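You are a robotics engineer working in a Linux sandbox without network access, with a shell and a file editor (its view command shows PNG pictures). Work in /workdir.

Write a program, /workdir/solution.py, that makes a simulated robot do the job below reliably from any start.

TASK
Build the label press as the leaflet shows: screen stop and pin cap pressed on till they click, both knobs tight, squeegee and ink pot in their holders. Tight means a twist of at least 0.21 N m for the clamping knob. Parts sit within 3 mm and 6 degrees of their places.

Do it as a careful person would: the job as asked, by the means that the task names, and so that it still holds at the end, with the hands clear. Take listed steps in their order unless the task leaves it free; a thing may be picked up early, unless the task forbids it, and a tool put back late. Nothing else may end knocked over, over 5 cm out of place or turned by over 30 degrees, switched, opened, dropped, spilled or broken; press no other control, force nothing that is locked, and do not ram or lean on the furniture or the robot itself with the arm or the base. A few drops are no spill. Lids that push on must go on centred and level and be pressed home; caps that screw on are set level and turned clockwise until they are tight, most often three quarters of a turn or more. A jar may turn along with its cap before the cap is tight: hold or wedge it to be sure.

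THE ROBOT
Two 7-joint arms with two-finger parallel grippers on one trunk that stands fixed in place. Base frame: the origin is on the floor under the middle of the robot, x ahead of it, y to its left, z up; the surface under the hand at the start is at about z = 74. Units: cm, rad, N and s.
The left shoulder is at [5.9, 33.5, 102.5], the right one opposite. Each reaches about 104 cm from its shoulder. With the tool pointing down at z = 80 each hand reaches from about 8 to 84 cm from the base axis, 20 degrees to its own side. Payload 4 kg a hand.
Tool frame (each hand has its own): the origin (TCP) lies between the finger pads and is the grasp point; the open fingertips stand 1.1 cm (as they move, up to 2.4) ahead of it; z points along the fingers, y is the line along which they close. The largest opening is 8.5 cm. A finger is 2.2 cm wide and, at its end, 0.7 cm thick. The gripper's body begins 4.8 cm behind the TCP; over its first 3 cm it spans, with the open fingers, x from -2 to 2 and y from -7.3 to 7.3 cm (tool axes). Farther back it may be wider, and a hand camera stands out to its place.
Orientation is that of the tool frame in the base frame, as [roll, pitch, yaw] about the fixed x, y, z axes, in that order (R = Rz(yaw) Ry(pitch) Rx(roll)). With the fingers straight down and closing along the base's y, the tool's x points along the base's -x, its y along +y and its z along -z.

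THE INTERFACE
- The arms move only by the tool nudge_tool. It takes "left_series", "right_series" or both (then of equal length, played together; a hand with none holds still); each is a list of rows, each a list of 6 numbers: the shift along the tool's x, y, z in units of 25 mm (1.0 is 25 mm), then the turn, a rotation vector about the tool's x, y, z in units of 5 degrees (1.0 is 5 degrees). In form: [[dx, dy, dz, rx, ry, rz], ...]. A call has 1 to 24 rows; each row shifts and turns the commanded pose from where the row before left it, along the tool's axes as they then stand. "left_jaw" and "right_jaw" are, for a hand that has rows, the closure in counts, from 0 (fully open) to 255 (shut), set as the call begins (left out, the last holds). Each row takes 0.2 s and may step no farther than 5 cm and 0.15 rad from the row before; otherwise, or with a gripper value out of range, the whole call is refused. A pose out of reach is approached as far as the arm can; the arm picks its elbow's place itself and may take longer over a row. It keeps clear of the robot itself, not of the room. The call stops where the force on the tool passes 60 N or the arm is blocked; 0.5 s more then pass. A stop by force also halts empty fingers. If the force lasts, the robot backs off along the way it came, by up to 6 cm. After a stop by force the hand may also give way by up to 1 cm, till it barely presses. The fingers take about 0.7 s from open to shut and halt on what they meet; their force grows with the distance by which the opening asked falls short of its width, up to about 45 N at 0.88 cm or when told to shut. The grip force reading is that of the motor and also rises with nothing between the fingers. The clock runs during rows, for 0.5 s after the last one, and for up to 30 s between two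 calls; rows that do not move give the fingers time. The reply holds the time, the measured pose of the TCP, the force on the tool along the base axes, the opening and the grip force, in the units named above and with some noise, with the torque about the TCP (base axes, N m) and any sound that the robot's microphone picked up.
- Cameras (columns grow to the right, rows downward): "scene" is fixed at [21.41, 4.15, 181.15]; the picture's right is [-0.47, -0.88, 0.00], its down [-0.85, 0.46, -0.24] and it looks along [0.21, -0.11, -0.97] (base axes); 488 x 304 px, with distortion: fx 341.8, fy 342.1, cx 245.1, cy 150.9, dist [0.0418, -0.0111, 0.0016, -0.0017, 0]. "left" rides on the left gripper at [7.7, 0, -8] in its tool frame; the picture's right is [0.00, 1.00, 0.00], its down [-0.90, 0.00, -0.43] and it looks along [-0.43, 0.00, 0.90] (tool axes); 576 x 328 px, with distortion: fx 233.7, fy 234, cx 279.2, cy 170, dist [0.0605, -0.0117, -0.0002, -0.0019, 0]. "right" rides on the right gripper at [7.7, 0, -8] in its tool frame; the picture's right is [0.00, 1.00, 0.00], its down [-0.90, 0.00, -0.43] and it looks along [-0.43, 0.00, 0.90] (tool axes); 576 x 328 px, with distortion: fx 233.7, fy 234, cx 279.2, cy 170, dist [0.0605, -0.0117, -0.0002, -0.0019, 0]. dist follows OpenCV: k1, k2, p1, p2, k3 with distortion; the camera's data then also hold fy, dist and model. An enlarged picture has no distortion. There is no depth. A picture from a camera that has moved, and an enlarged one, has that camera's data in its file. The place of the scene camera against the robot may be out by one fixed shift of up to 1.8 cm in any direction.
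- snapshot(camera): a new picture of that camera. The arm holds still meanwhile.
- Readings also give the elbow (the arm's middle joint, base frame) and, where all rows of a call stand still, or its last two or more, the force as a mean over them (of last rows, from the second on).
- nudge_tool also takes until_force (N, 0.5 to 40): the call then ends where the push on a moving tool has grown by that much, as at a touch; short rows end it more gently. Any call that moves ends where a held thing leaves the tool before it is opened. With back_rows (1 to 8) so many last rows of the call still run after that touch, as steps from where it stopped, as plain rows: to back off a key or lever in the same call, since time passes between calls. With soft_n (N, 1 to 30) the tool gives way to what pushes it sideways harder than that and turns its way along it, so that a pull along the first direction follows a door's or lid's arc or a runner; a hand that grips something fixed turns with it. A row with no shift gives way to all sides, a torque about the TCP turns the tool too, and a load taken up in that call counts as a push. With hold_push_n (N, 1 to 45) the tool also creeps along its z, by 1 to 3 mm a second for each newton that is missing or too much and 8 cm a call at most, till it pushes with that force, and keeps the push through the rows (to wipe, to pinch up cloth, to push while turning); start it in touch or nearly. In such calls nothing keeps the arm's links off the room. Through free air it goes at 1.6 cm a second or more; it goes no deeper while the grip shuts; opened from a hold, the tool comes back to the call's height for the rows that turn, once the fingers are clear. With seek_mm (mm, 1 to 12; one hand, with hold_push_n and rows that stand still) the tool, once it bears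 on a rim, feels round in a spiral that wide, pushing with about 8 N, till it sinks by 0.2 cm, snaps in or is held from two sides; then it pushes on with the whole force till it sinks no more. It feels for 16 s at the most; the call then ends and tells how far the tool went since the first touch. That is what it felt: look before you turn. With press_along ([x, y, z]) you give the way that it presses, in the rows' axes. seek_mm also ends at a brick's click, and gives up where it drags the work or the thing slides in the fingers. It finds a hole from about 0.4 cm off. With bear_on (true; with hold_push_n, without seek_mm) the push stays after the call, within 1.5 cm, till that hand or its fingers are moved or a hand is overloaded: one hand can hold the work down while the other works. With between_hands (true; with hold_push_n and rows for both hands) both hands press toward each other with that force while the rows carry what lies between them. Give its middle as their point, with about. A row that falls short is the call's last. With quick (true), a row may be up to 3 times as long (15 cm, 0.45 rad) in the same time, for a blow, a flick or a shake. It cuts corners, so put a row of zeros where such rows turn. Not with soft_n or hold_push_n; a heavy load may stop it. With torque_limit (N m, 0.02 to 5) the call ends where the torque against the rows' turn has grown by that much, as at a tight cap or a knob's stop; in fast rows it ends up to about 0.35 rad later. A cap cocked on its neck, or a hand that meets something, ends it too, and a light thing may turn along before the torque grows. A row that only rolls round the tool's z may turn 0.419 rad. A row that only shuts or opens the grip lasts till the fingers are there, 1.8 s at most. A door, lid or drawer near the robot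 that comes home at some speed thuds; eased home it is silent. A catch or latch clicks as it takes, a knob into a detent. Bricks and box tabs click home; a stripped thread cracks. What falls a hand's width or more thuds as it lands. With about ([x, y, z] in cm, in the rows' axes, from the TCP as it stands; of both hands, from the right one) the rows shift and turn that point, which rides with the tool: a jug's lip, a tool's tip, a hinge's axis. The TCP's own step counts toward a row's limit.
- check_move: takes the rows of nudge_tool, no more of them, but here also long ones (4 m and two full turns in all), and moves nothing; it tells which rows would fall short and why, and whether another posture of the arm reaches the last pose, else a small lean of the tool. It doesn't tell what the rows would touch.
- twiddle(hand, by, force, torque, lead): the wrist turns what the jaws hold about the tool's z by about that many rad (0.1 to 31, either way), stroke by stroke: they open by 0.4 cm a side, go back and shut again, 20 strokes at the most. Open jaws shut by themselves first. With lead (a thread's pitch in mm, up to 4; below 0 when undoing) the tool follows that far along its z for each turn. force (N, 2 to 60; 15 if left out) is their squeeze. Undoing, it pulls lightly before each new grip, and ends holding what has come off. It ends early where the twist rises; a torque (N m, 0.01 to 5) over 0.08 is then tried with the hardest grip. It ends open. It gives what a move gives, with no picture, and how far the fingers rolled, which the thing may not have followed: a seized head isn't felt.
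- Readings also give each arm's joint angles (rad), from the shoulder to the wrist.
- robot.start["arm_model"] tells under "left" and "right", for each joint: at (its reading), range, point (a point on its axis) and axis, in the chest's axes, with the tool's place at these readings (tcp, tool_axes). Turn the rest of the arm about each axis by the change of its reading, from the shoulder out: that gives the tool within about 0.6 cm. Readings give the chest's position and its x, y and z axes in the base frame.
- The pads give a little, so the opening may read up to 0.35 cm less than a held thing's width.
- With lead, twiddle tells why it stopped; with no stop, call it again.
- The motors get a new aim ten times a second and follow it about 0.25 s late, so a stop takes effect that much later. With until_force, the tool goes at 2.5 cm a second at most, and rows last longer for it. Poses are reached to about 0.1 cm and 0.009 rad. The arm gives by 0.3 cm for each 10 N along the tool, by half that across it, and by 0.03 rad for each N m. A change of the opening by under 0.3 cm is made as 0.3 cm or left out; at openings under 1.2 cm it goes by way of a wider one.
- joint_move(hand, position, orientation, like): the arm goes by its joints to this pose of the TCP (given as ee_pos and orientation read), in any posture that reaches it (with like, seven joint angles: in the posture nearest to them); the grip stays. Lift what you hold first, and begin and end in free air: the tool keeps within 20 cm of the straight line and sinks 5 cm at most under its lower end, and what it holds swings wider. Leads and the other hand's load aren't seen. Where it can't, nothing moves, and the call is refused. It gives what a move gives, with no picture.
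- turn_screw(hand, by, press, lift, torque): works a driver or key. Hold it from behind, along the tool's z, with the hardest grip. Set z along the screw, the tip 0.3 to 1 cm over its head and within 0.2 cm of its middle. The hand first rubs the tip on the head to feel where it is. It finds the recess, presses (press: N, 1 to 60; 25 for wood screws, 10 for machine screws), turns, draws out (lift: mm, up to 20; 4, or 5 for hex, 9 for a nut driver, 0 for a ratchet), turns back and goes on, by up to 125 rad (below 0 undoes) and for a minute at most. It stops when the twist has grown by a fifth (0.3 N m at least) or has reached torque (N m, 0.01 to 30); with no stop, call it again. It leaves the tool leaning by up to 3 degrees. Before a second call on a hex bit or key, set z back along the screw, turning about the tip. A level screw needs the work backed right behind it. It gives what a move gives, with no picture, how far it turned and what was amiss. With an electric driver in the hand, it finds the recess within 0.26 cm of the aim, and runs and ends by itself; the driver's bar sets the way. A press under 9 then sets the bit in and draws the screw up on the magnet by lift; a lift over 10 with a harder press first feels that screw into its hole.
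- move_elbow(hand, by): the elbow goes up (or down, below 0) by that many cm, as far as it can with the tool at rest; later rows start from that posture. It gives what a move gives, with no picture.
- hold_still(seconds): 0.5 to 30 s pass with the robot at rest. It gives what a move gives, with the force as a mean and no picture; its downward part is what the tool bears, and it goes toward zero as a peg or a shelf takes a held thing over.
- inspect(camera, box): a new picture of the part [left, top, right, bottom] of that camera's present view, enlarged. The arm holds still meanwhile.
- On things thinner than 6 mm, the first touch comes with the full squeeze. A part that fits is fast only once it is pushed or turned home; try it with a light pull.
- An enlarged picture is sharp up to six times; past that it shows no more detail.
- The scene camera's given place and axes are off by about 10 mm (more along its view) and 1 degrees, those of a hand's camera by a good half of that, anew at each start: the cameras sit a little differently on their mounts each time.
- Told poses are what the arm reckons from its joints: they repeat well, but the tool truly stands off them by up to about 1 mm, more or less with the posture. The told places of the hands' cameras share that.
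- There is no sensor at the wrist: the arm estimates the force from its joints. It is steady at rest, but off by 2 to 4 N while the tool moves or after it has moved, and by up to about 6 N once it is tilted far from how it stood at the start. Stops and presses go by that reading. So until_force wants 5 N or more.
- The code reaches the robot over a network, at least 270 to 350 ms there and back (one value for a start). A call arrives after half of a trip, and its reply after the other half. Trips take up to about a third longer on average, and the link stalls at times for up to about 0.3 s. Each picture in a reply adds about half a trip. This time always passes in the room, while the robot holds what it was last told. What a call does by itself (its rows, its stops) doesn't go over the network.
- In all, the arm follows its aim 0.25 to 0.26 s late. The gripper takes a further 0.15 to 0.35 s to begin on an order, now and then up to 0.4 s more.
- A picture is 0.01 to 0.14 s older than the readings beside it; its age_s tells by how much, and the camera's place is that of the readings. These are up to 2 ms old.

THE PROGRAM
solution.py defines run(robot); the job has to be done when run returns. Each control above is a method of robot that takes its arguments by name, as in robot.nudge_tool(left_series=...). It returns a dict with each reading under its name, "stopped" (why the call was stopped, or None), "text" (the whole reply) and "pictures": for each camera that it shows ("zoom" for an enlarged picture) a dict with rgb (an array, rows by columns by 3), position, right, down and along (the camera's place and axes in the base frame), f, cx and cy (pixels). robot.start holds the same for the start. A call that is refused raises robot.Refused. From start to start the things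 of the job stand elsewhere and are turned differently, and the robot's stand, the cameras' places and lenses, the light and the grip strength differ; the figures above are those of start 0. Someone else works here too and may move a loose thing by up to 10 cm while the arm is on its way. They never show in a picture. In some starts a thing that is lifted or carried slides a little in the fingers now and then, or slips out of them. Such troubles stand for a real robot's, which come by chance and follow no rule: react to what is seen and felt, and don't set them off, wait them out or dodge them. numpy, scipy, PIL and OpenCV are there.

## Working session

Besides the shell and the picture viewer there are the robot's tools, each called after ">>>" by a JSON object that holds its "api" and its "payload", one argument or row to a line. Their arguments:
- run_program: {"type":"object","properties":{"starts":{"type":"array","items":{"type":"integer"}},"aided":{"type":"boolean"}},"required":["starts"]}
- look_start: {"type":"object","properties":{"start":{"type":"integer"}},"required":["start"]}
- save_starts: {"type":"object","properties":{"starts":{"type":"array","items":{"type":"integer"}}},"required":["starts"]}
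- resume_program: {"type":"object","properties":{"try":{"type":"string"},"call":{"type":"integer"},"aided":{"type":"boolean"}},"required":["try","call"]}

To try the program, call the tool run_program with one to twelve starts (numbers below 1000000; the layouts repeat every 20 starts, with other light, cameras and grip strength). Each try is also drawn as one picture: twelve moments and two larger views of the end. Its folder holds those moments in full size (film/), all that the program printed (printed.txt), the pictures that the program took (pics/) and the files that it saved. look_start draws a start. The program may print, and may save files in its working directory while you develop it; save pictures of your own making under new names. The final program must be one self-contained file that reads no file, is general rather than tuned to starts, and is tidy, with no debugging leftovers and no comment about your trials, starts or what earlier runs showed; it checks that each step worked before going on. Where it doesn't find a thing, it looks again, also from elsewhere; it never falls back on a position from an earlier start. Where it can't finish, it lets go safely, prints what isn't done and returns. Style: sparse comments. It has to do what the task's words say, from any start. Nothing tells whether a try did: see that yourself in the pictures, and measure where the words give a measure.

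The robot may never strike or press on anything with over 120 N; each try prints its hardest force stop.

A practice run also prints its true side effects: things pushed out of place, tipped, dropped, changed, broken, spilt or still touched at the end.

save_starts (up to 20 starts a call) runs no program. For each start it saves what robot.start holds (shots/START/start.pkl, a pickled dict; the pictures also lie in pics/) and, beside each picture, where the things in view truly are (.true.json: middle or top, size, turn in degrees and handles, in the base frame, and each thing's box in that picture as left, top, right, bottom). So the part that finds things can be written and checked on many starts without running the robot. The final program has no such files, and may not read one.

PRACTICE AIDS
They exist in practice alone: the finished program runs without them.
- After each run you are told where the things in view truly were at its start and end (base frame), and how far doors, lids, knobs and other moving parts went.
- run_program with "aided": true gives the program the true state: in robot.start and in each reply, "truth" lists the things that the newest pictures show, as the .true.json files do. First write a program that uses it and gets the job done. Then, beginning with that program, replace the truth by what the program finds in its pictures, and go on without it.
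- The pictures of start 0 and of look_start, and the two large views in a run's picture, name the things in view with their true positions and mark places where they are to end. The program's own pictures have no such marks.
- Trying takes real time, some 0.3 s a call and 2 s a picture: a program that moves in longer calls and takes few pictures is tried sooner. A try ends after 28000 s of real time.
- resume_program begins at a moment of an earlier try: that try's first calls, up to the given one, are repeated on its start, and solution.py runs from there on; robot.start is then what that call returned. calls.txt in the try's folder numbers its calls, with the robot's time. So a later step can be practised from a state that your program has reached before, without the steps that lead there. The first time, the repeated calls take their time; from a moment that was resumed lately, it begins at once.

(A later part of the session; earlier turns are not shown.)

View /workdir/view/a.png

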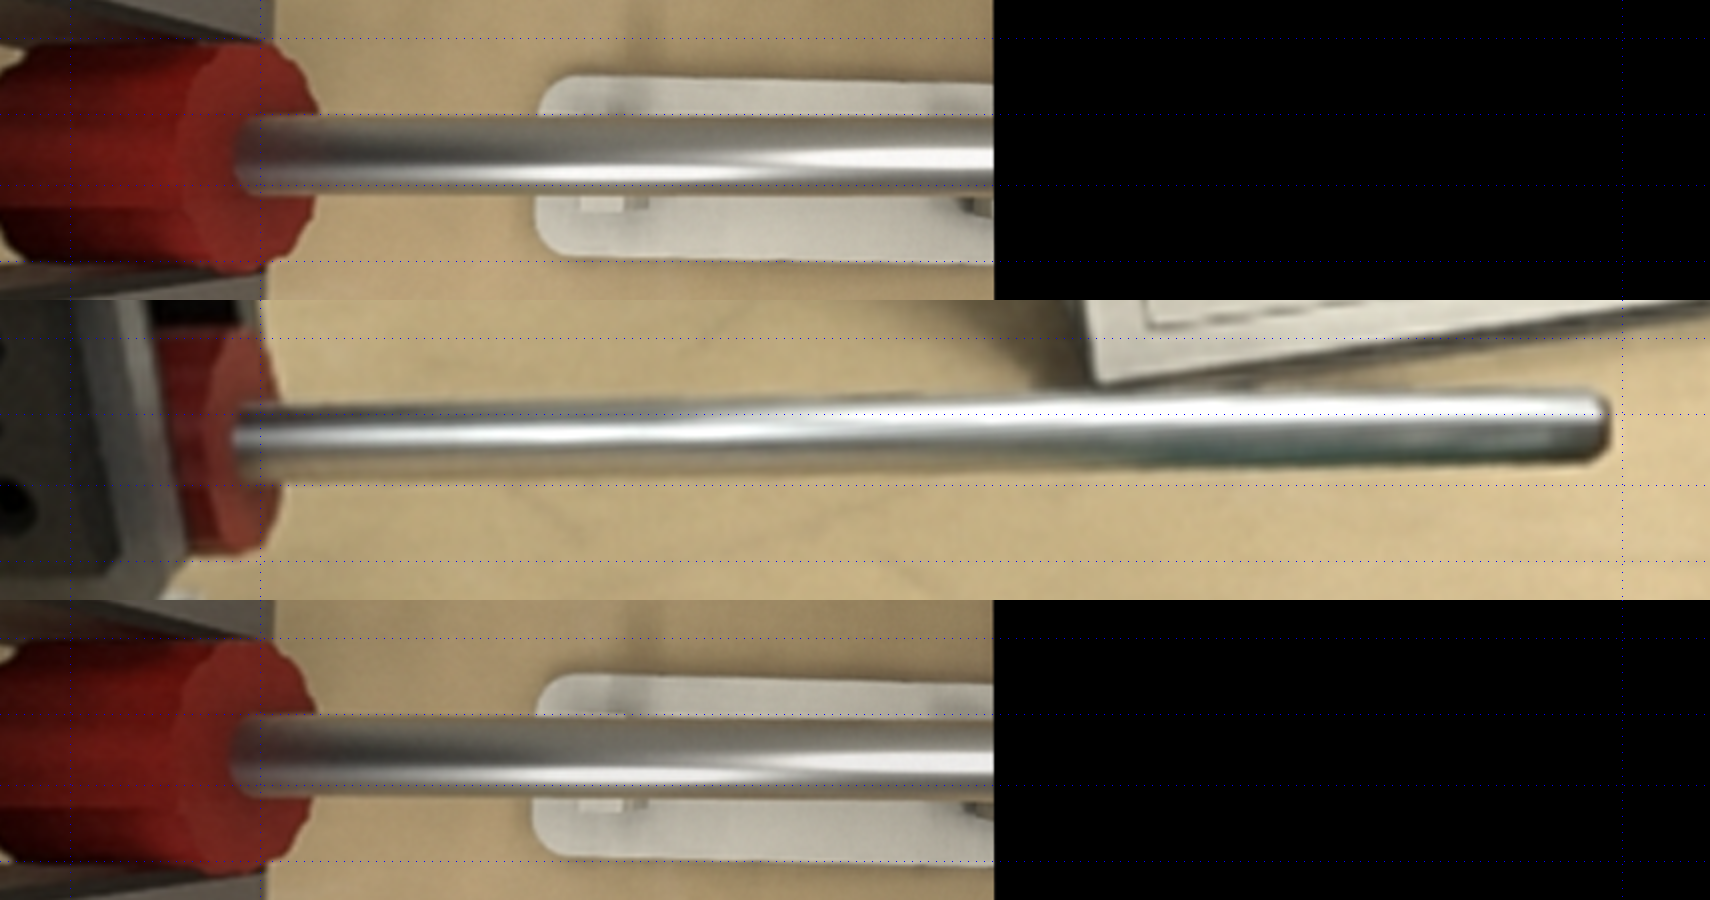

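```bash
cd /workdir && ls && wc -l src/*.py && cat build.sh res.sh tr.sh && cat /tmp/ed.py; ls runs; cat src/h_job.py
```

```text
__pycache__
build.sh
dev
mont.py
pics
res.sh
runs
shots
solution.py
src
start0
tr.sh
view
  192 src/a_geom.py
  196 src/b_models.py
  228 src/c_fit.py
  225 src/c_hunt.py
  350 src/d_hand.py
  138 src/e_plan.py
  253 src/f_scene.py
  139 src/g_move.py
  228 src/h_job.py
 1949 total
#!/bin/bash
# build.sh dev [extra files] | final
cd /workdir
if [ "$1" = final ]; then cat src/*.py | grep -v '#dev$' > solution.py
else shift; cat src/*.py "$@" dev/rec.py > solution.py; fi
python3 -m py_compile solution.py && wc -l solution.py
#!/bin/bash
# res.sh [extra files]: resumes from whichever saved state fits robot.start
cd /workdir; echo "RESUME=True" > /tmp/resume.py; ./build.sh dev /tmp/resume.py "$@"
#!/bin/bash
# tr.sh run [grep -v pattern]
cat /workdir/runs/$1*/trace.txt | grep -v "insp \|snap \(left\|right\)\|check \(left\|right\)" | cut -c1-${2:-260}
def sub(f,a,b,n=1):
    f='/workdir/'+f; s=open(f).read(); assert s.count(a)>=1,(f,a); open(f,'w').write(s.replace(a,b) if n==0 else s.replace(a,b,n))
def between(f,a,b,new):
    f='/workdir/'+f; s=open(f).read(); i=s.index(a); j=s.index(b,i+1) if b else len(s); open(f,'w').write(s[:i]+new+s[j:])
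002_start0
003_start0
004_start0
005_start0
006_start21
007_start20
007_start22
007_start23
007_start24
007_start25
007_start26
007_start27
007_start28
007_start29
007_start32
007_start34
007_start37
008_start25
008_start30
008_start31
009_start40
009_start42
009_start45
010_start45
011_start45
012_start45


# ---------------------------------------------------------------- the job

class Seat:
    """A part's place on the base: the way that it goes in, how deep, and what it is lined up with."""

    def __init__(self, kind, place, depth, way=-Z, guide=None, free=False, drop=0.0, top=None):
        self.kind, self.place, self.depth, self.way = kind, frame(place), depth, way
        self.guide, self.free, self.drop, self.top = guide, free, drop, top
        self.thing = None


def seats():
    stop, post = Seat(STOP, (0, -10.7, PLATE), 1.6, free=True), Seat(POST, (0, -3.2, PLATE), 1.8)
    platen = Seat(PLATEN, (0, -3.2, 3.8), 1.0)
    blocks = [Seat(BLOCK, (x, HINGE_Y, PLATE), 1.8) for x in (-5.35, 5.35)]
    head = Seat(HEAD, (0, HINGE_Y, 5.3), 2.9)
    pin = Seat(PIN, (-6.15, HINGE_Y, HINGE_Z), 13.65, X, head, free=True)
    cap = Seat(CAP, (6.2, HINGE_Y, HINGE_Z), 1.3, -X, head, free=True)
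    screen = Seat(SCREEN, (0, -1.6, 6.1), 2.6, guide=head)
    bar = Seat(BAR, (0, 7, 6.5), 2.2, guide=head, drop=0.5)
    knobs = [Seat(KNOB, (x, 7, 7.6), 1.1, guide=head, free=True) for x in (-3, 3)]
    pot, squeegee = Seat(POT, (8.9, -5, PLATE), 1.2, free=True), Seat(SQUEEGEE, (-9.3, -5, PLATE), 3.0)
    return [stop, post, platen, *blocks, head, pin, cap, screen, bar, *knobs, pot, squeegee]


class Job(Handler):
    def __init__(self, robot):
        super().__init__(robot)
        self.seats = seats()

    def goal(self, seat, near=None):
        """Where the part belongs; of the poses that are alike, the one nearest to near."""
        T = self.base.T @ seat.place
        if seat.guide and seat.guide.thing:
            T = self.goal(seat.guide, seat.guide.thing.T)
            T = seat.guide.thing.T @ inv(T) @ self.base.T @ seat.place
        if near is None:
            return T
        T = max(T @ seat.kind.alike, key=lambda P: np.trace(P[:3, :3].T @ near[:3, :3]))
        if seat.free:
            axis = np.abs(seat.way)
            T = T @ spin(axis * (rotvec(T[:3, :3].T @ near[:3, :3]) @ axis))
        return T

    def way(self, seat):
        return self.base.T[:3, :3] @ seat.way

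    def register(self, hand, views):
        """Corrects the hand's pose by the look of the base, so that both are known in the same terms."""
        others = self.bodies([self.base])
        prior = np.array([0.25, 0.25, 0.15, 0.006, 0.006, 0.01])
        about = frame(views[0].eye)
        fit = refine(BASE.shape, self.base.T, views[:1], prior, (0.3, 0.25, 0.2, 0.15, 0.1, 0.08), others, about=about)
        fit = refine(BASE.shape, self.base.T, views, prior, FINE[1:], others, fit.T, about)
        note("register", gap(self.base.T, fit.T).round(3), round(fit.support, 2), round(fit.count), fit.sigma.round(3))  #dev
        if fit.support < 0.3:
            return False
        move = self.base.T @ inv(fit.T)
        hand.offset = move @ hand.offset
        for view in views:
            view.told = move @ view.told
        return True

    def look(self, hand, points, margin=1.5):
        """An enlarged picture of these points, in the base's terms."""
        views = [hand.picture(), hand.picture(points, margin)]
        if not self.register(hand, views):
            raise Trouble("the base is not where it was")
        return views[1]

    def aim(self, hand, seat, back):
        """The tool's pose that holds the part so far before its place."""
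        return shifted(self.goal(seat, hand.T @ hand.grip), -self.way(seat) * back) @ inv(hand.grip)

    def short(self, hand, seat):
        """How far the held part still has to go."""
        short = (self.goal(seat) - hand.T @ hand.grip)[:3, 3] @ self.way(seat)
        note("short", round(short, 2))  #dev
        return short

    def line_up(self, hand, seat, helper=None):
        for _ in range(4):
            points = np.r_[hand.load, hand.load + self.way(seat) * 2]
            self.regard(hand, [self.look(eye, points, 1.0) for eye in (helper, hand) if eye])
            tool = self.aim(hand, seat, seat.depth + 0.7)
            off = apply(tool @ hand.grip, seat.kind.shape.corners) - hand.load
            note("line up", gap(hand.T @ hand.grip, tool @ hand.grip).round(3))  #dev
            hand.check(hand.line(tool, 1.0))
            if np.linalg.norm(off, axis=1).max() < 0.3:
                return

    def insert(self, hand, seat):
        hand.push(self.aim(hand, seat, seat.drop - 0.12), 9)
        if self.short(hand, seat) > seat.drop + 0.15:
            hand.bear(self.way(seat), 12, 3)
        if self.short(hand, seat) > seat.drop + 0.3:
            raise Trouble(f"the {seat.kind.name} does not go in")

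    def present(self, seat, finishers=None):
        """Brings a part before its seat."""
        goal, way = self.goal(seat), self.way(seat)
        path = [shifted(goal, -way * back + Z * up) for back, up in ((seat.depth + 2, 3), (seat.depth + 2, 0), (seat.depth / 2 + 0.5, 0), (seat.drop, 0))]
        plan = self.fetch(seat.kind, path, finishers or self.hands)
        hand = plan.hand
        tool = shifted(plan.target, way * seat.drop) @ inv(hand.grip)
        try:
            hand.travel(shifted(tool, -way * (seat.depth + 2)), then=[shifted(tool, -way * seat.drop)])
        except Trouble:
            self.shun(plan)
            raise
        return hand

    def hands_toward(self, way):
        """The hands that can work from this side of the base without crossing the other."""
        return [hand for hand in self.hands if hand.side * way[1] > -0.4]

    def leave(self, hand, seat):
        thing = self.let_go(hand, 0.6)
        thing.T, thing.fitted, seat.thing = self.goal(seat, thing.T), True, thing
        self.examine(hand, seat)

    def examine(self, hand, seat):
        thing = seat.thing
        hand.set_jaw(OPEN)
        view = self.look(hand, thing.corners)
        fit = refine(thing.shape, thing.T, [view], np.array([0.1, 0.1, 0.15, 0.02, 0.02, 0.03]), FINE, self.near(thing.mid, 10, [thing]))
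        note("examine", thing.name, gap(inv(self.base.T) @ thing.T, inv(self.base.T) @ fit.T).round(3), round(fit.support, 2))  #dev
        if thing.kind is HEAD:
            thing.T = nudged(thing.T, gap(thing.T, fit.T) * (0.7, 0.7, 0, 0, 0, 0.7))

    def poke(self, hand, point, way, alone=True):
        """Brings the shut fingers 2 cm before the point, ready to push it along the way."""
        tips = np.array([(x, y, fingertip(0)) for x in (-1.1, 1.1) for y in (-0.7, 0.7)])
        poses, costs = [], []
        for yaw, lean, roll in itertools.product(np.radians(range(0, 360, 30)), np.radians([0, 20, 40, 60]), (0, math.pi)):
            R = rot(Z * (heading(self.base.T) + yaw)) @ rot(-Y * lean) @ DOWN @ rot(Z * roll)
            reach = tips @ R.T @ way
            if R[:, 2] @ way > -0.01 and abs(R[:, 1] @ way) < 0.6:
                poses.append(frame(point - way * 2 - R @ tips[reach > reach.max() - 0.05].mean(0), R))
                costs.append(2 * abs(R[:, 1] @ way) + abs(lean - (0.35 if abs(way[2]) < 0.5 else 0)))
        if not self.view_from(hand, poses, np.array(costs), alone, 0.0, 0.3, way * 3):
            raise Trouble("the fingers can't get there to push")

    def watch(self, hand, point, axis):
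        """Brings the hand's camera to a low view of the point, across the axis."""
        across = math.atan2(axis[1], axis[0]) + math.pi / 2
        ways = list(itertools.product((22, 30), (0, math.pi), np.radians([0, -25, 25, -45, 45]), np.radians([65, 55, 45]), np.radians([0, 90, 180, 270])))
        poses = [hand.looking(point, distance, across + side + swerve, tilt, roll) for distance, side, swerve, tilt, roll in ways]
        costs = [distance / 30 + 1.5 * abs(swerve) + 2 * (1.2 - tilt) for distance, _, swerve, tilt, _ in ways]
        return self.view_from(hand, poses, np.array(costs), False)

    def fit_plain(self, seat):
        hand = self.present(seat)
        self.line_up(hand, seat)
        self.insert(hand, seat)
        self.leave(hand, seat)

    def fit_stop(self, seat):
        hand = self.present(seat)
        self.line_up(hand, seat)
        hand.push(self.aim(hand, seat, -0.1), 8)
        self.short(hand, seat)
        hand.push(self.aim(hand, seat, -1.0), 28)
        self.short(hand, seat)
        hand.line(shifted(hand.T, Z * 0.6))
        self.leave(hand, seat)

    def fit_pin(self, seat):
        way = self.way(seat)
        hand = self.present(seat, self.hands_toward(-way))
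        helper = self.other(hand)
        watching = self.watch(helper, self.goal(seat)[:3, 3] - way * 4, way)
        self.line_up(hand, seat, helper if watching else None)
        self.park(helper)
        for back in (seat.depth - 3, 3.5, -0.1):
            hand.push(self.aim(hand, seat, back), 12)
            if self.short(hand, seat) > back + 0.5:
                hand.bear(way, 12, 3)
                self.short(hand, seat)
        self.leave(hand, seat)

    def fit_cap(self, seat):
        way, pin = self.way(seat), next(t for t in self.things if t.kind is PIN)
        hand = self.present(seat, self.hands_toward(-way))
        backer = self.other(hand)
        self.poke(backer, apply(pin.T, (-1.9, 0, 0)), -way, False)
        backer.push(shifted(backer.T, -way * 2.6), 6)
        self.line_up(hand, seat)
        hand.push(self.aim(hand, seat, 0), 7)
        self.short(hand, seat)
        rows = {f"{h.name}_series": [[*(d @ h.T[:3, :3] * 0.05 / 2.5).tolist(), 0, 0, 0]] * 24 for h, d in ((hand, way), (backer, -way))}
        self.call("nudge_tool", **rows, until_force=28)
        self.short(hand, seat)
        rows = {f"{h.name}_series": [[*(d @ h.T[:3, :3] * -0.2 / 2.5).tolist(), 0, 0, 0]] * 3 for h, d in ((hand, way), (backer, -way))}
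        self.call("nudge_tool", **rows)
        hand.reckon([])
        backer.reckon([])
        backer.line(shifted(backer.T, way * 1.5))
        self.park(backer)
        self.leave(hand, seat)

    def fit_knob(self, seat):
        hand = self.present(seat)
        self.line_up(hand, seat)
        hand.push(self.aim(hand, seat, 0), 6)
        self.short(hand, seat)
        for _ in range(4):
            reply = self.call("twiddle", hand=hand.name, by=15, torque=0.35, lead=1.0)
            self.short(hand, seat)
            if "twist" in reply["text"]:
                break
        hand.reckon([])
        self.leave(hand, seat)

    def build(self):
        if self.base is None:
            self.survey()
        for seat in self.seats:
            if seat.thing is None:
                checkpoint(self)  #dev
                {STOP: self.fit_stop, PIN: self.fit_pin, CAP: self.fit_cap, KNOB: self.fit_knob}.get(seat.kind, self.fit_plain)(seat)


def run(robot):
    job = Job(robot)
    job.build()
```

```bash
cd /workdir && cat src/a_geom.py src/b_models.py
```

```text
"""Builds the label press with two arms and their hand cameras. Units: cm, rad, N."""
import copy
import functools
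import itertools
import math

import cv2
import numpy as np
from scipy.spatial import ConvexHull, cKDTree
from scipy.spatial.transform import Rotation

X, Y, Z = np.eye(3)
DOWN = np.diag([-1.0, 1.0, -1.0])
TABLE = 74.0
rad = math.radians


# ---------------------------------------------------------------- geometry

def rot(v):
    return cv2.Rodrigues(np.array(v, float))[0]


def rotvec(R):
    return Rotation.from_matrix(R).as_rotvec()


def unit(v):
    v = np.asarray(v, float)
    return v / np.maximum(np.linalg.norm(v, axis=-1, keepdims=True), 1e-12)


def norm(v):
    return float(np.linalg.norm(v))


def wrap(a):
    return (a + math.pi) % (2 * math.pi) - math.pi


def frame(p=(0, 0, 0), R=None):
    T = np.eye(4)
    T[:3, 3] = p
    if R is not None:
        T[:3, :3] = R
    return T


def spin(v):
    return frame(R=rot(v))


def inv(T):
    return frame(-T[:3, :3].T @ T[:3, 3], T[:3, :3].T)


def apply(T, P):
    return np.asarray(P, float) @ T[:3, :3].T + T[:3, 3]


def shifted(T, d):
    return frame(T[:3, 3] + d, T[:3, :3])


def nudged(T, d):
    """T shifted by d[:3] and turned by d[3:] about its own origin, in the outer axes."""
    return frame(T[:3, 3] + d[:3], rot(d[3:]) @ T[:3, :3])


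def gap(A, B):
    """The six numbers that nudge A onto B."""
    return np.r_[B[:3, 3] - A[:3, 3], rotvec(B[:3, :3] @ A[:3, :3].T)]


def heading(T):
    return math.atan2(T[1, 0], T[0, 0])


def upright(up):
    """A turn that brings this direction to the vertical."""
    axis = np.cross(up, Z)
    return rot((unit(axis) if norm(axis) > 1e-6 else X) * math.atan2(norm(axis), up[2]))


def circle(r, n=32, at=(0, 0), phase=0.0):
    a = phase + np.arange(n) * 2 * math.pi / n
    return np.c_[np.cos(a), np.sin(a)] * r + at


def oblong(w, d, r=0.0, at=(0, 0)):
    pts = []
    for k, (sx, sy) in enumerate(((1, 1), (-1, 1), (-1, -1), (1, -1))):
        for a in np.linspace(0, math.pi / 2, 6 if r else 1) + k * math.pi / 2:
            pts.append((sx * (w / 2 - r) + r * math.cos(a), sy * (d / 2 - r) + r * math.sin(a)))
    return np.array(pts) + at


def hull_planes(P):
    eq = ConvexHull(P).equations
    return eq[np.unique(eq.round(4), axis=0, return_index=True)[1]]


class Shape:
    """Convex solids, and points along the edges that a camera can see on them."""

    def __init__(self, pitch=0.25):
        self.pitch, self.solids, self.rows = pitch, [], []

    def edge(self, a, b, n1, n2, sharp, weight):
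        n = max(1, round(norm(b - a) / self.pitch))
        w = weight * min(1.0, norm(b - a) / self.pitch + 0.2)
        for s in (np.arange(n) + 0.5) / n:
            self.rows.append(np.r_[a + s * (b - a), unit(b - a), n1, n2, sharp, w])

    def prism(self, outline, z0, z1, T=np.eye(4), top=1.0, foot=1.0, side=1.0, solid=True, paint=None, taper=None):
        """The weights say how far each kind of edge is trusted; taper is the outline at the top."""
        upper = outline if taper is None else taper
        lo = apply(T, np.c_[outline, np.full(len(outline), z0)])
        hi = apply(T, np.c_[upper, np.full(len(outline), z1)])
        up = T[:3, 2]
        normals = unit(np.cross(np.roll(lo, -1, 0) - lo, hi - lo))
        for i, n in enumerate(normals):
            j = (i + 1) % len(lo)
            if top:
                self.edge(hi[i], hi[j], n, up, top > 0, abs(top))
            if foot:
                self.edge(lo[i], lo[j], n, -up, foot > 0, abs(foot))
            if side:
                self.edge(lo[i], hi[i], n, normals[i - 1], side > 0 and n @ normals[i - 1] < 0.85, abs(side))
        if solid:
            P = np.r_[lo, hi]
            self.solids.append((hull_planes(P), P, paint))
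        return self

    def rim(self, outline, z, T=np.eye(4), face=1, weight=1.0):
        P = apply(T, np.c_[outline, np.full(len(outline), z)])
        for a, b in zip(P, np.roll(P, -1, 0)):
            self.edge(a, b, face * T[:3, 2], face * T[:3, 2], True, weight)
        return self

    def add(self, other, T):
        for row in other.rows:
            self.rows.append(np.r_[apply(T, row[:3]), (row[3:12].reshape(3, 3) @ T[:3, :3].T).ravel(), row[12:]])
        self.solids += [(hull_planes(apply(T, P)), apply(T, P), paint) for _, P, paint in other.solids]
        return self

    def done(self):
        rows = np.array(self.rows).reshape(-1, 14)
        self.P, self.tangent, self.n1, self.n2 = (rows[:, k:k + 3] for k in (0, 3, 6, 9))
        self.sharp, self.weight = rows[:, 12] > 0, rows[:, 13]
        self.corners = np.vstack([s[1] for s in self.solids])
        self.low, self.high = self.corners.min(0), self.corners.max(0)
        self.mid = (self.low + self.high) / 2
        self.radius = float(np.linalg.norm(self.corners - self.mid, axis=1).max())
        return self

    def distance(self, P, limit):
        """How near the points P come to the shape, up to limit; below 0 if they are in it."""
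        P = P[((P > self.low - limit) & (P < self.high + limit)).all(1)]
        for planes, corners, _ in self.solids if len(P) else ():
            Q = P[((P > corners.min(0) - max(limit, 0)) & (P < corners.max(0) + max(limit, 0))).all(1)]
            if len(Q):
                limit = min(limit, (Q @ planes[:, :3].T + planes[:, 3]).max(1).min())
        return limit

    def facing(self, eye):
        d = unit(eye - self.P)
        a, b = (d * self.n1).sum(1), (d * self.n2).sum(1)
        return np.flatnonzero(np.where(self.sharp, np.maximum(a, b) > 0.08, (a > 0) != (b > 0)))

    def outward(self, k, eye, ways):
        """For edge points on the outline, 1 where the way leads out of the shape and -1 where into it; else 0."""
        d = eye - self.P[k]
        outline = ((d * self.n1[k]).sum(1) > 0) != ((d * self.n2[k]).sum(1) > 0)
        return np.sign((ways * (self.n1[k] + self.n2[k])).sum(1)) * outline

    def hides(self, P, eye, margin=-0.04):
        """Which of the points P this shape hides from the eye."""
        hidden = np.zeros(len(P), bool)
        ray = eye - P
        length2 = (ray * ray).sum(1)
        for planes, corners, _ in self.solids:
            mid = corners.mean(0)
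            t = np.clip(((mid - P) * ray).sum(1) / length2, 0, 1)
            reach = np.linalg.norm(corners - mid, axis=1).max() + max(margin, 0)
            near = np.flatnonzero(~hidden & (np.linalg.norm(P + t[:, None] * ray - mid, axis=1) < reach))
            if len(near):
                a = P[near] @ planes[:, :3].T + planes[:, 3] - margin
                b = ray[near] @ planes[:, :3].T
                t = -a / np.where(np.abs(b) < 1e-9, 1e-9, b)
                hidden[near] = np.where(b < 0, t, 0).max(1, initial=0) < np.where(b < 0, 1, t).min(1, initial=1)
        return hidden


# ---------------------------------------------------------------- the parts
# Each part's frame has the axes that the base has once the part is fitted: x to the right, y to the back.

ALONG_X = frame(R=np.c_[Y, Z, X])
PLATE = 0.8
HINGE_Y, HINGE_Z = 10.5, 6.6


def base_shape():
    s = Shape(0.3).prism(oblong(22.96, 26.56, 1.2), 0, 0.75, foot=0, side=0, paint="teal")
    sockets = [(oblong(3.82, 3.82, 0.45, (0, -3.2)), oblong(3.08, 3.08, 0, (0, -3.2)), 2.55),
               (oblong(2.46, 6.68, 0.35, (-9.3, -5)), oblong(1.88, 6.12, 0, (-9.3, -5)), 3.75),
               (circle(1.01, 24, (0, -10.7)), circle(0.62, 24, (0, -10.7)), 2.36),
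               (circle(2.28, 32, (8.9, -5)), circle(1.99, 32, (8.9, -5)), 1.94)]
    sockets += [(oblong(2.25, 3.84, 0.35, (x, HINGE_Y)), oblong(1.68, 3.28, 0, (x, HINGE_Y)), 2.55) for x in (-5.35, 5.35)]
    for outer, inner, z in sockets:
        s.prism(outer, 0.75, z - 0.12, foot=0.3, top=0, side=0.5, paint="teal")
        s.rim(outer, z - 0.04, weight=0.5).rim(inner, z - 0.12)
    s.prism(oblong(5.96, 7.38, 0, (0, 8.59)), 0.75, 5.26, foot=0.3, paint="teal")
    s.prism(oblong(5.96, 0.38, 0, (0, 12.09)), 5.26, 6.62, foot=0.3, paint="teal")
    return s.prism(oblong(5.96, 0.28, 0, (0, 5.04)), 5.26, 5.6, foot=0, top=0.5, paint="teal").done()


def stop_shape():
    s = Shape(0.12).prism(circle(0.6, 24), 0.06, 1.6, top=0, foot=-1, side=0.6, paint="steel")
    s.prism(circle(0.95, 24), 1.6, 4.72, side=0.5, paint="steel")
    return s.prism(circle(0.95, 24), 4.72, 5.27, foot=0, top=-1.5, side=4, paint="black").done()


def post_shape():
    return Shape(0.15).prism(oblong(2.96, 2.96), 0, 3.98, foot=0.5, paint="steel").done()


def platen_shape():
    s = Shape(0.2).prism(oblong(5.6, 10.0, 0.8), 1.03, 1.98, paint="white")
    return s.prism(oblong(3.8, 3.8, 0.4), 0, 1.03, top=0, foot=0.5, side=0.5, paint="white").done()


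def block_shape():
    arch = circle(1.6, 32, (0, 5.8))[:17]
    s = Shape(0.15).prism(np.r_[[[-1.6, 0], [1.6, 0]], arch], -0.8, 0.8, ALONG_X, paint="orange")
    for face in (1, -1):
        s.rim(circle(0.46, 20, (0, 5.8)), face * 0.8, ALONG_X, face)
    return s.done()


def head_shape():
    s = Shape(0.2).prism(oblong(8.94, 5.18, 0, (0, -2.59)), 0, 0.8, foot=0.3, paint="metal")
    s.prism(circle(1.3, 32, (0, 1.3)), -4.47, 4.47, ALONG_X, paint="metal")
    for side in (1, -1):
        s.rim(circle(0.4, 24, (0, 1.3)), side * 4.47, ALONG_X, side)
        s.prism(circle(0.26, 12, (3 * side, -3.5)), 0.8, 3.33, foot=0, top=-1, paint="metal")
    return s.done()


def pin_shape():
    s = Shape(0.15).prism(circle(0.35, 24), 0, 13.62, ALONG_X, foot=0, top=-1, paint="metal")
    return s.prism(circle(1.11, 24), -1.9, 0, ALONG_X, paint="red").done()


def cap_shape():
    s = Shape(0.12).prism(circle(1.15, 6), 0.04, 2.16, ALONG_X, paint="red")
    s.rim(circle(0.42, 6), 0.12, ALONG_X, -1)
    return s.rim(circle(1.16, 6), 1.25, ALONG_X, weight=0.0).done()


def screen_shape():
    s = Shape(0.3).prism(oblong(11.96, 16.54, 1.62, (0, -1.7)), 0, 1.4, foot=0.3, solid=False)
    s.rim(oblong(8.8, 13.4, 0, (0, -1.7)), 1.4)
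    for w, d, at in ((1.56, 13.4, (5.2, -1.7)), (1.56, 13.4, (-5.2, -1.7)), (10.8, 1.56, (0, 5.8)), (10.8, 1.56, (0, -9.2))):
        s.prism(oblong(w, d, 0, at), 0, 1.38, top=0, foot=0, side=0, paint="metal")
    s.prism(oblong(8.8, 13.4, 0, (0, -1.7)), 0.02, 0.08, top=0, foot=0, side=0, paint="pink")
    s.prism(oblong(9, 3.43, 0, (0, 8.285)), 0, 0.4, foot=0, side=0, paint="metal")
    for x in (3, -3):
        s.rim(circle(0.375, 20, (x, 8.6)), 0.4, weight=2)
    return s.done()


def bar_shape():
    s = Shape(0.15).prism(oblong(9, 2.2), 0, 1.1, foot=0.7, paint="blue")
    for x in (3, -3):
        s.rim(circle(0.37, 20, (x, 0)), 1.1).rim(circle(0.37, 20, (x, 0)), 0, face=-1)
    return s.done()


def knob_shape():
    lobes = circle(1, 40) * (1.39 + 0.108 * np.cos(np.arange(40) * math.pi / 4))[:, None]
    s = Shape(0.15).prism(lobes, 1.07, 2.15, top=-1, paint="black")
    s.prism(lobes, 2.15, 2.3, taper=0.87 * lobes, foot=0, top=0.5, side=0, paint="black")
    return s.prism(circle(0.68, 20), 0, 1.07, top=0, paint="brass").done()


def pot_shape():
    s = Shape(0.2).prism(circle(1.9), 0, 2.67, top=0, foot=0.5, paint="white")
    return s.prism(circle(1.99), 2.67, 3.96, foot=0.2, paint="white").done()


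def squeegee_shape():
    s = Shape(0.15).prism(oblong(5.98, 4.6, 0.3, (0, 4.1)), -0.75, 0.75, ALONG_X, top=-0.5, foot=-0.5, side=-0.5, paint="wood")
    s.prism(oblong(5.4, 4.0, 0, (0, 4.1)), -0.9, 0.9, ALONG_X, top=0, foot=0, side=0, paint="wood")
    return s.prism(oblong(0.6, 6.0), 0, 1.8, paint="green").done()


def stand_shape():
    s = Shape(0.15).prism(oblong(3.2, 5.6, 0.8), 0, 0.4, foot=0.3, paint="white")
    s.prism(circle(1.04, 24), 0.4, 1.9, top=0, foot=0.3, paint="white")
    return s.rim(circle(1.04, 24), 2.02).rim(circle(0.64, 24), 1.9).done()


def cradle_shape():
    s = Shape(0.2).prism(oblong(11.0, 3.4, 0.8), 0, 0.4, foot=0.3, paint="white")
    for x in (-3.6, 3.6):
        s.prism(oblong(0.8, 1.6, 0, (x, 0)), 0.4, 2.7, top=0, foot=0, side=0.3, paint="white")
    return s.done()


def leaflet_shape():
    board = frame(R=rot(-X * rad(28)))
    s = Shape(0.8).prism(oblong(42, 0.3, 0, (0, 0.15)), 0, 29.7, board, paint="white")
    return s.prism(np.array([[0, 0], [19.3, 0], [11, 20]]), -21.4, 21.4, ALONG_X, top=0, foot=0, side=0).done()


def turns(axis, n):
    return [spin(axis * 2 * math.pi * k / n) for k in range(n)]


class Kind:
    """A sort of thing: its shape, the side that is up as it comes, the turns that leave it alike, where to grip it."""

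    def __init__(self, name, shape, up=Z, alike=(np.eye(4),), pinches=(), count=1):
        self.name, self.shape, self.alike, self.pinches, self.count = name, shape, np.array(alike), pinches, count
        self.paints = {paint for _, _, paint in shape.solids if paint}
        self.rests = [self.rest(up)]

    def rest(self, up):
        """The pose when it lies on the level z = 0 with its middle over the origin."""
        R = upright(np.array(up, float))
        return frame([*-(R @ self.shape.mid)[:2], -(self.shape.corners @ R[2]).min()], R)

    def period(self, rest):
        up = rest[2, :3]
        return 2 * math.pi / sum(norm(S[:3, :3] @ up - up) < 0.02 for S in self.alike)

    def all_rests(self):
        """Every way that it can lie, the usual one first."""
        hulls = [ConvexHull(P) for _, P, _ in self.shape.solids]
        centre = np.average([h.points.mean(0) for h in hulls], 0, [h.volume for h in hulls])
        planes, ups = hull_planes(self.shape.corners), [self.rests[0][2, :3]]
        depth = -(planes[:, :3] @ centre + planes[:, 3])
        for k in depth.argsort():
            n = planes[k, :3]
            stable = (planes[:, :3] @ (centre + n * depth[k]) + planes[:, 3]).max() < 1e-3
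            if stable and (self.alike[:, :3, :3] @ -n @ np.array(ups).T).max() < math.cos(rad(20)):
                ups.append(-n)
        return [self.rest(up) for up in ups]


# A pinch: its middle, the line along which the fingers close, its width, the most and least that the tips pass the middle.
BASE = Kind("base", base_shape())
STOP = Kind("screen stop", stop_shape(), X, turns(Z, 24), [((0, 0, 4.0), X, 1.9, 0.75, 0.0)])
POST = Kind("platen post", post_shape(), Z, turns(Z, 4), [((0, 0, 3.0), X, 3.0, 0.85, 0.1)])
PLATEN = Kind("platen", platen_shape(), Z, turns(Z, 2), [((0, 0, 1.5), X, 5.6, 0.85, 0.1)])
BLOCK = Kind("hinge block", block_shape(), Z, turns(Z, 2),
             [((0, 0, 5.6), X, 1.6, 0.7, 0.2), ((0, 0, 4.8), Y, 3.2, 0.75, -0.25)], 2)
HEAD = Kind("press head", head_shape(), Z, pinches=[((0, -3.5, 2.4), X, 6.5, 1.2, 0.7)])
PIN = Kind("hinge pin", pin_shape(), unit([-0.056, 0, 1]), turns(X, 24), [((-1.35, 0, 0), Y, 2.2, 1.0, 0.25)])
CAP = Kind("pin cap", cap_shape(), Z, turns(X, 6), [((1.45, 0, 0), Y, 2.3, 0.8, 0.05), ((1.45, 0, 0), Z, 2.0, 0.8, 0.05)])
SCREEN = Kind("screen", screen_shape(), Z,
              pinches=[((0, 5.8, 0.9), Y, 1.6, 0.3, 0.3)] + [((x, -0.5, 0.9), X, 1.6, 0.6, 0.6) for x in (-5.2, 5.2)])
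BAR = Kind("clamp bar", bar_shape(), Z, turns(Z, 2), [((0, 0, 0.55), Y, 2.2, 0.3, 0.05), ((0, 0, 0.55), Z, 1.1, 0.8, 0.05)])
KNOB = Kind("knob", knob_shape(), Z, turns(Z, 5), [((0.1, 0, 1.65), X, 2.8, 0.5, 0.0)], 2)
POT = Kind("ink pot", pot_shape(), Z, turns(Z, 24), [((0, 0, 3.0), X, 4.0, 1.2, 0.45)])
SQUEEGEE = Kind("squeegee", squeegee_shape(), X, turns(Z, 2), [((0, 0, 5.0), Y, 6.0, 0.7, -0.3)])
STAND = Kind("stand", stand_shape(), Z, turns(Z, 2))
CRADLE = Kind("cradle", cradle_shape(), Z, turns(Z, 2))
LEAFLET = Kind("leaflet", leaflet_shape())
PIN_IN_CRADLE = frame([-5.15, 0, 2.4])
FULL_CRADLE = Kind("pin in its cradle", Shape().add(CRADLE.shape, np.eye(4)).add(PIN.shape, PIN_IN_CRADLE).done())
PARTS = STOP, POST, PLATEN, BLOCK, HEAD, PIN, CAP, SCREEN, BAR, KNOB, POT, SQUEEGEE


class Thing:
    def __init__(self, kind, T):
        self.kind, self.name, self.shape, self.T = kind, kind.name, kind.shape, T
        self.fitted, self.cradled, self.quality = False, False, 0.0

    @property
    def mid(self):
        return apply(self.T, self.shape.mid)

    @property
    def corners(self):
        return apply(self.T, self.shape.corners)
```

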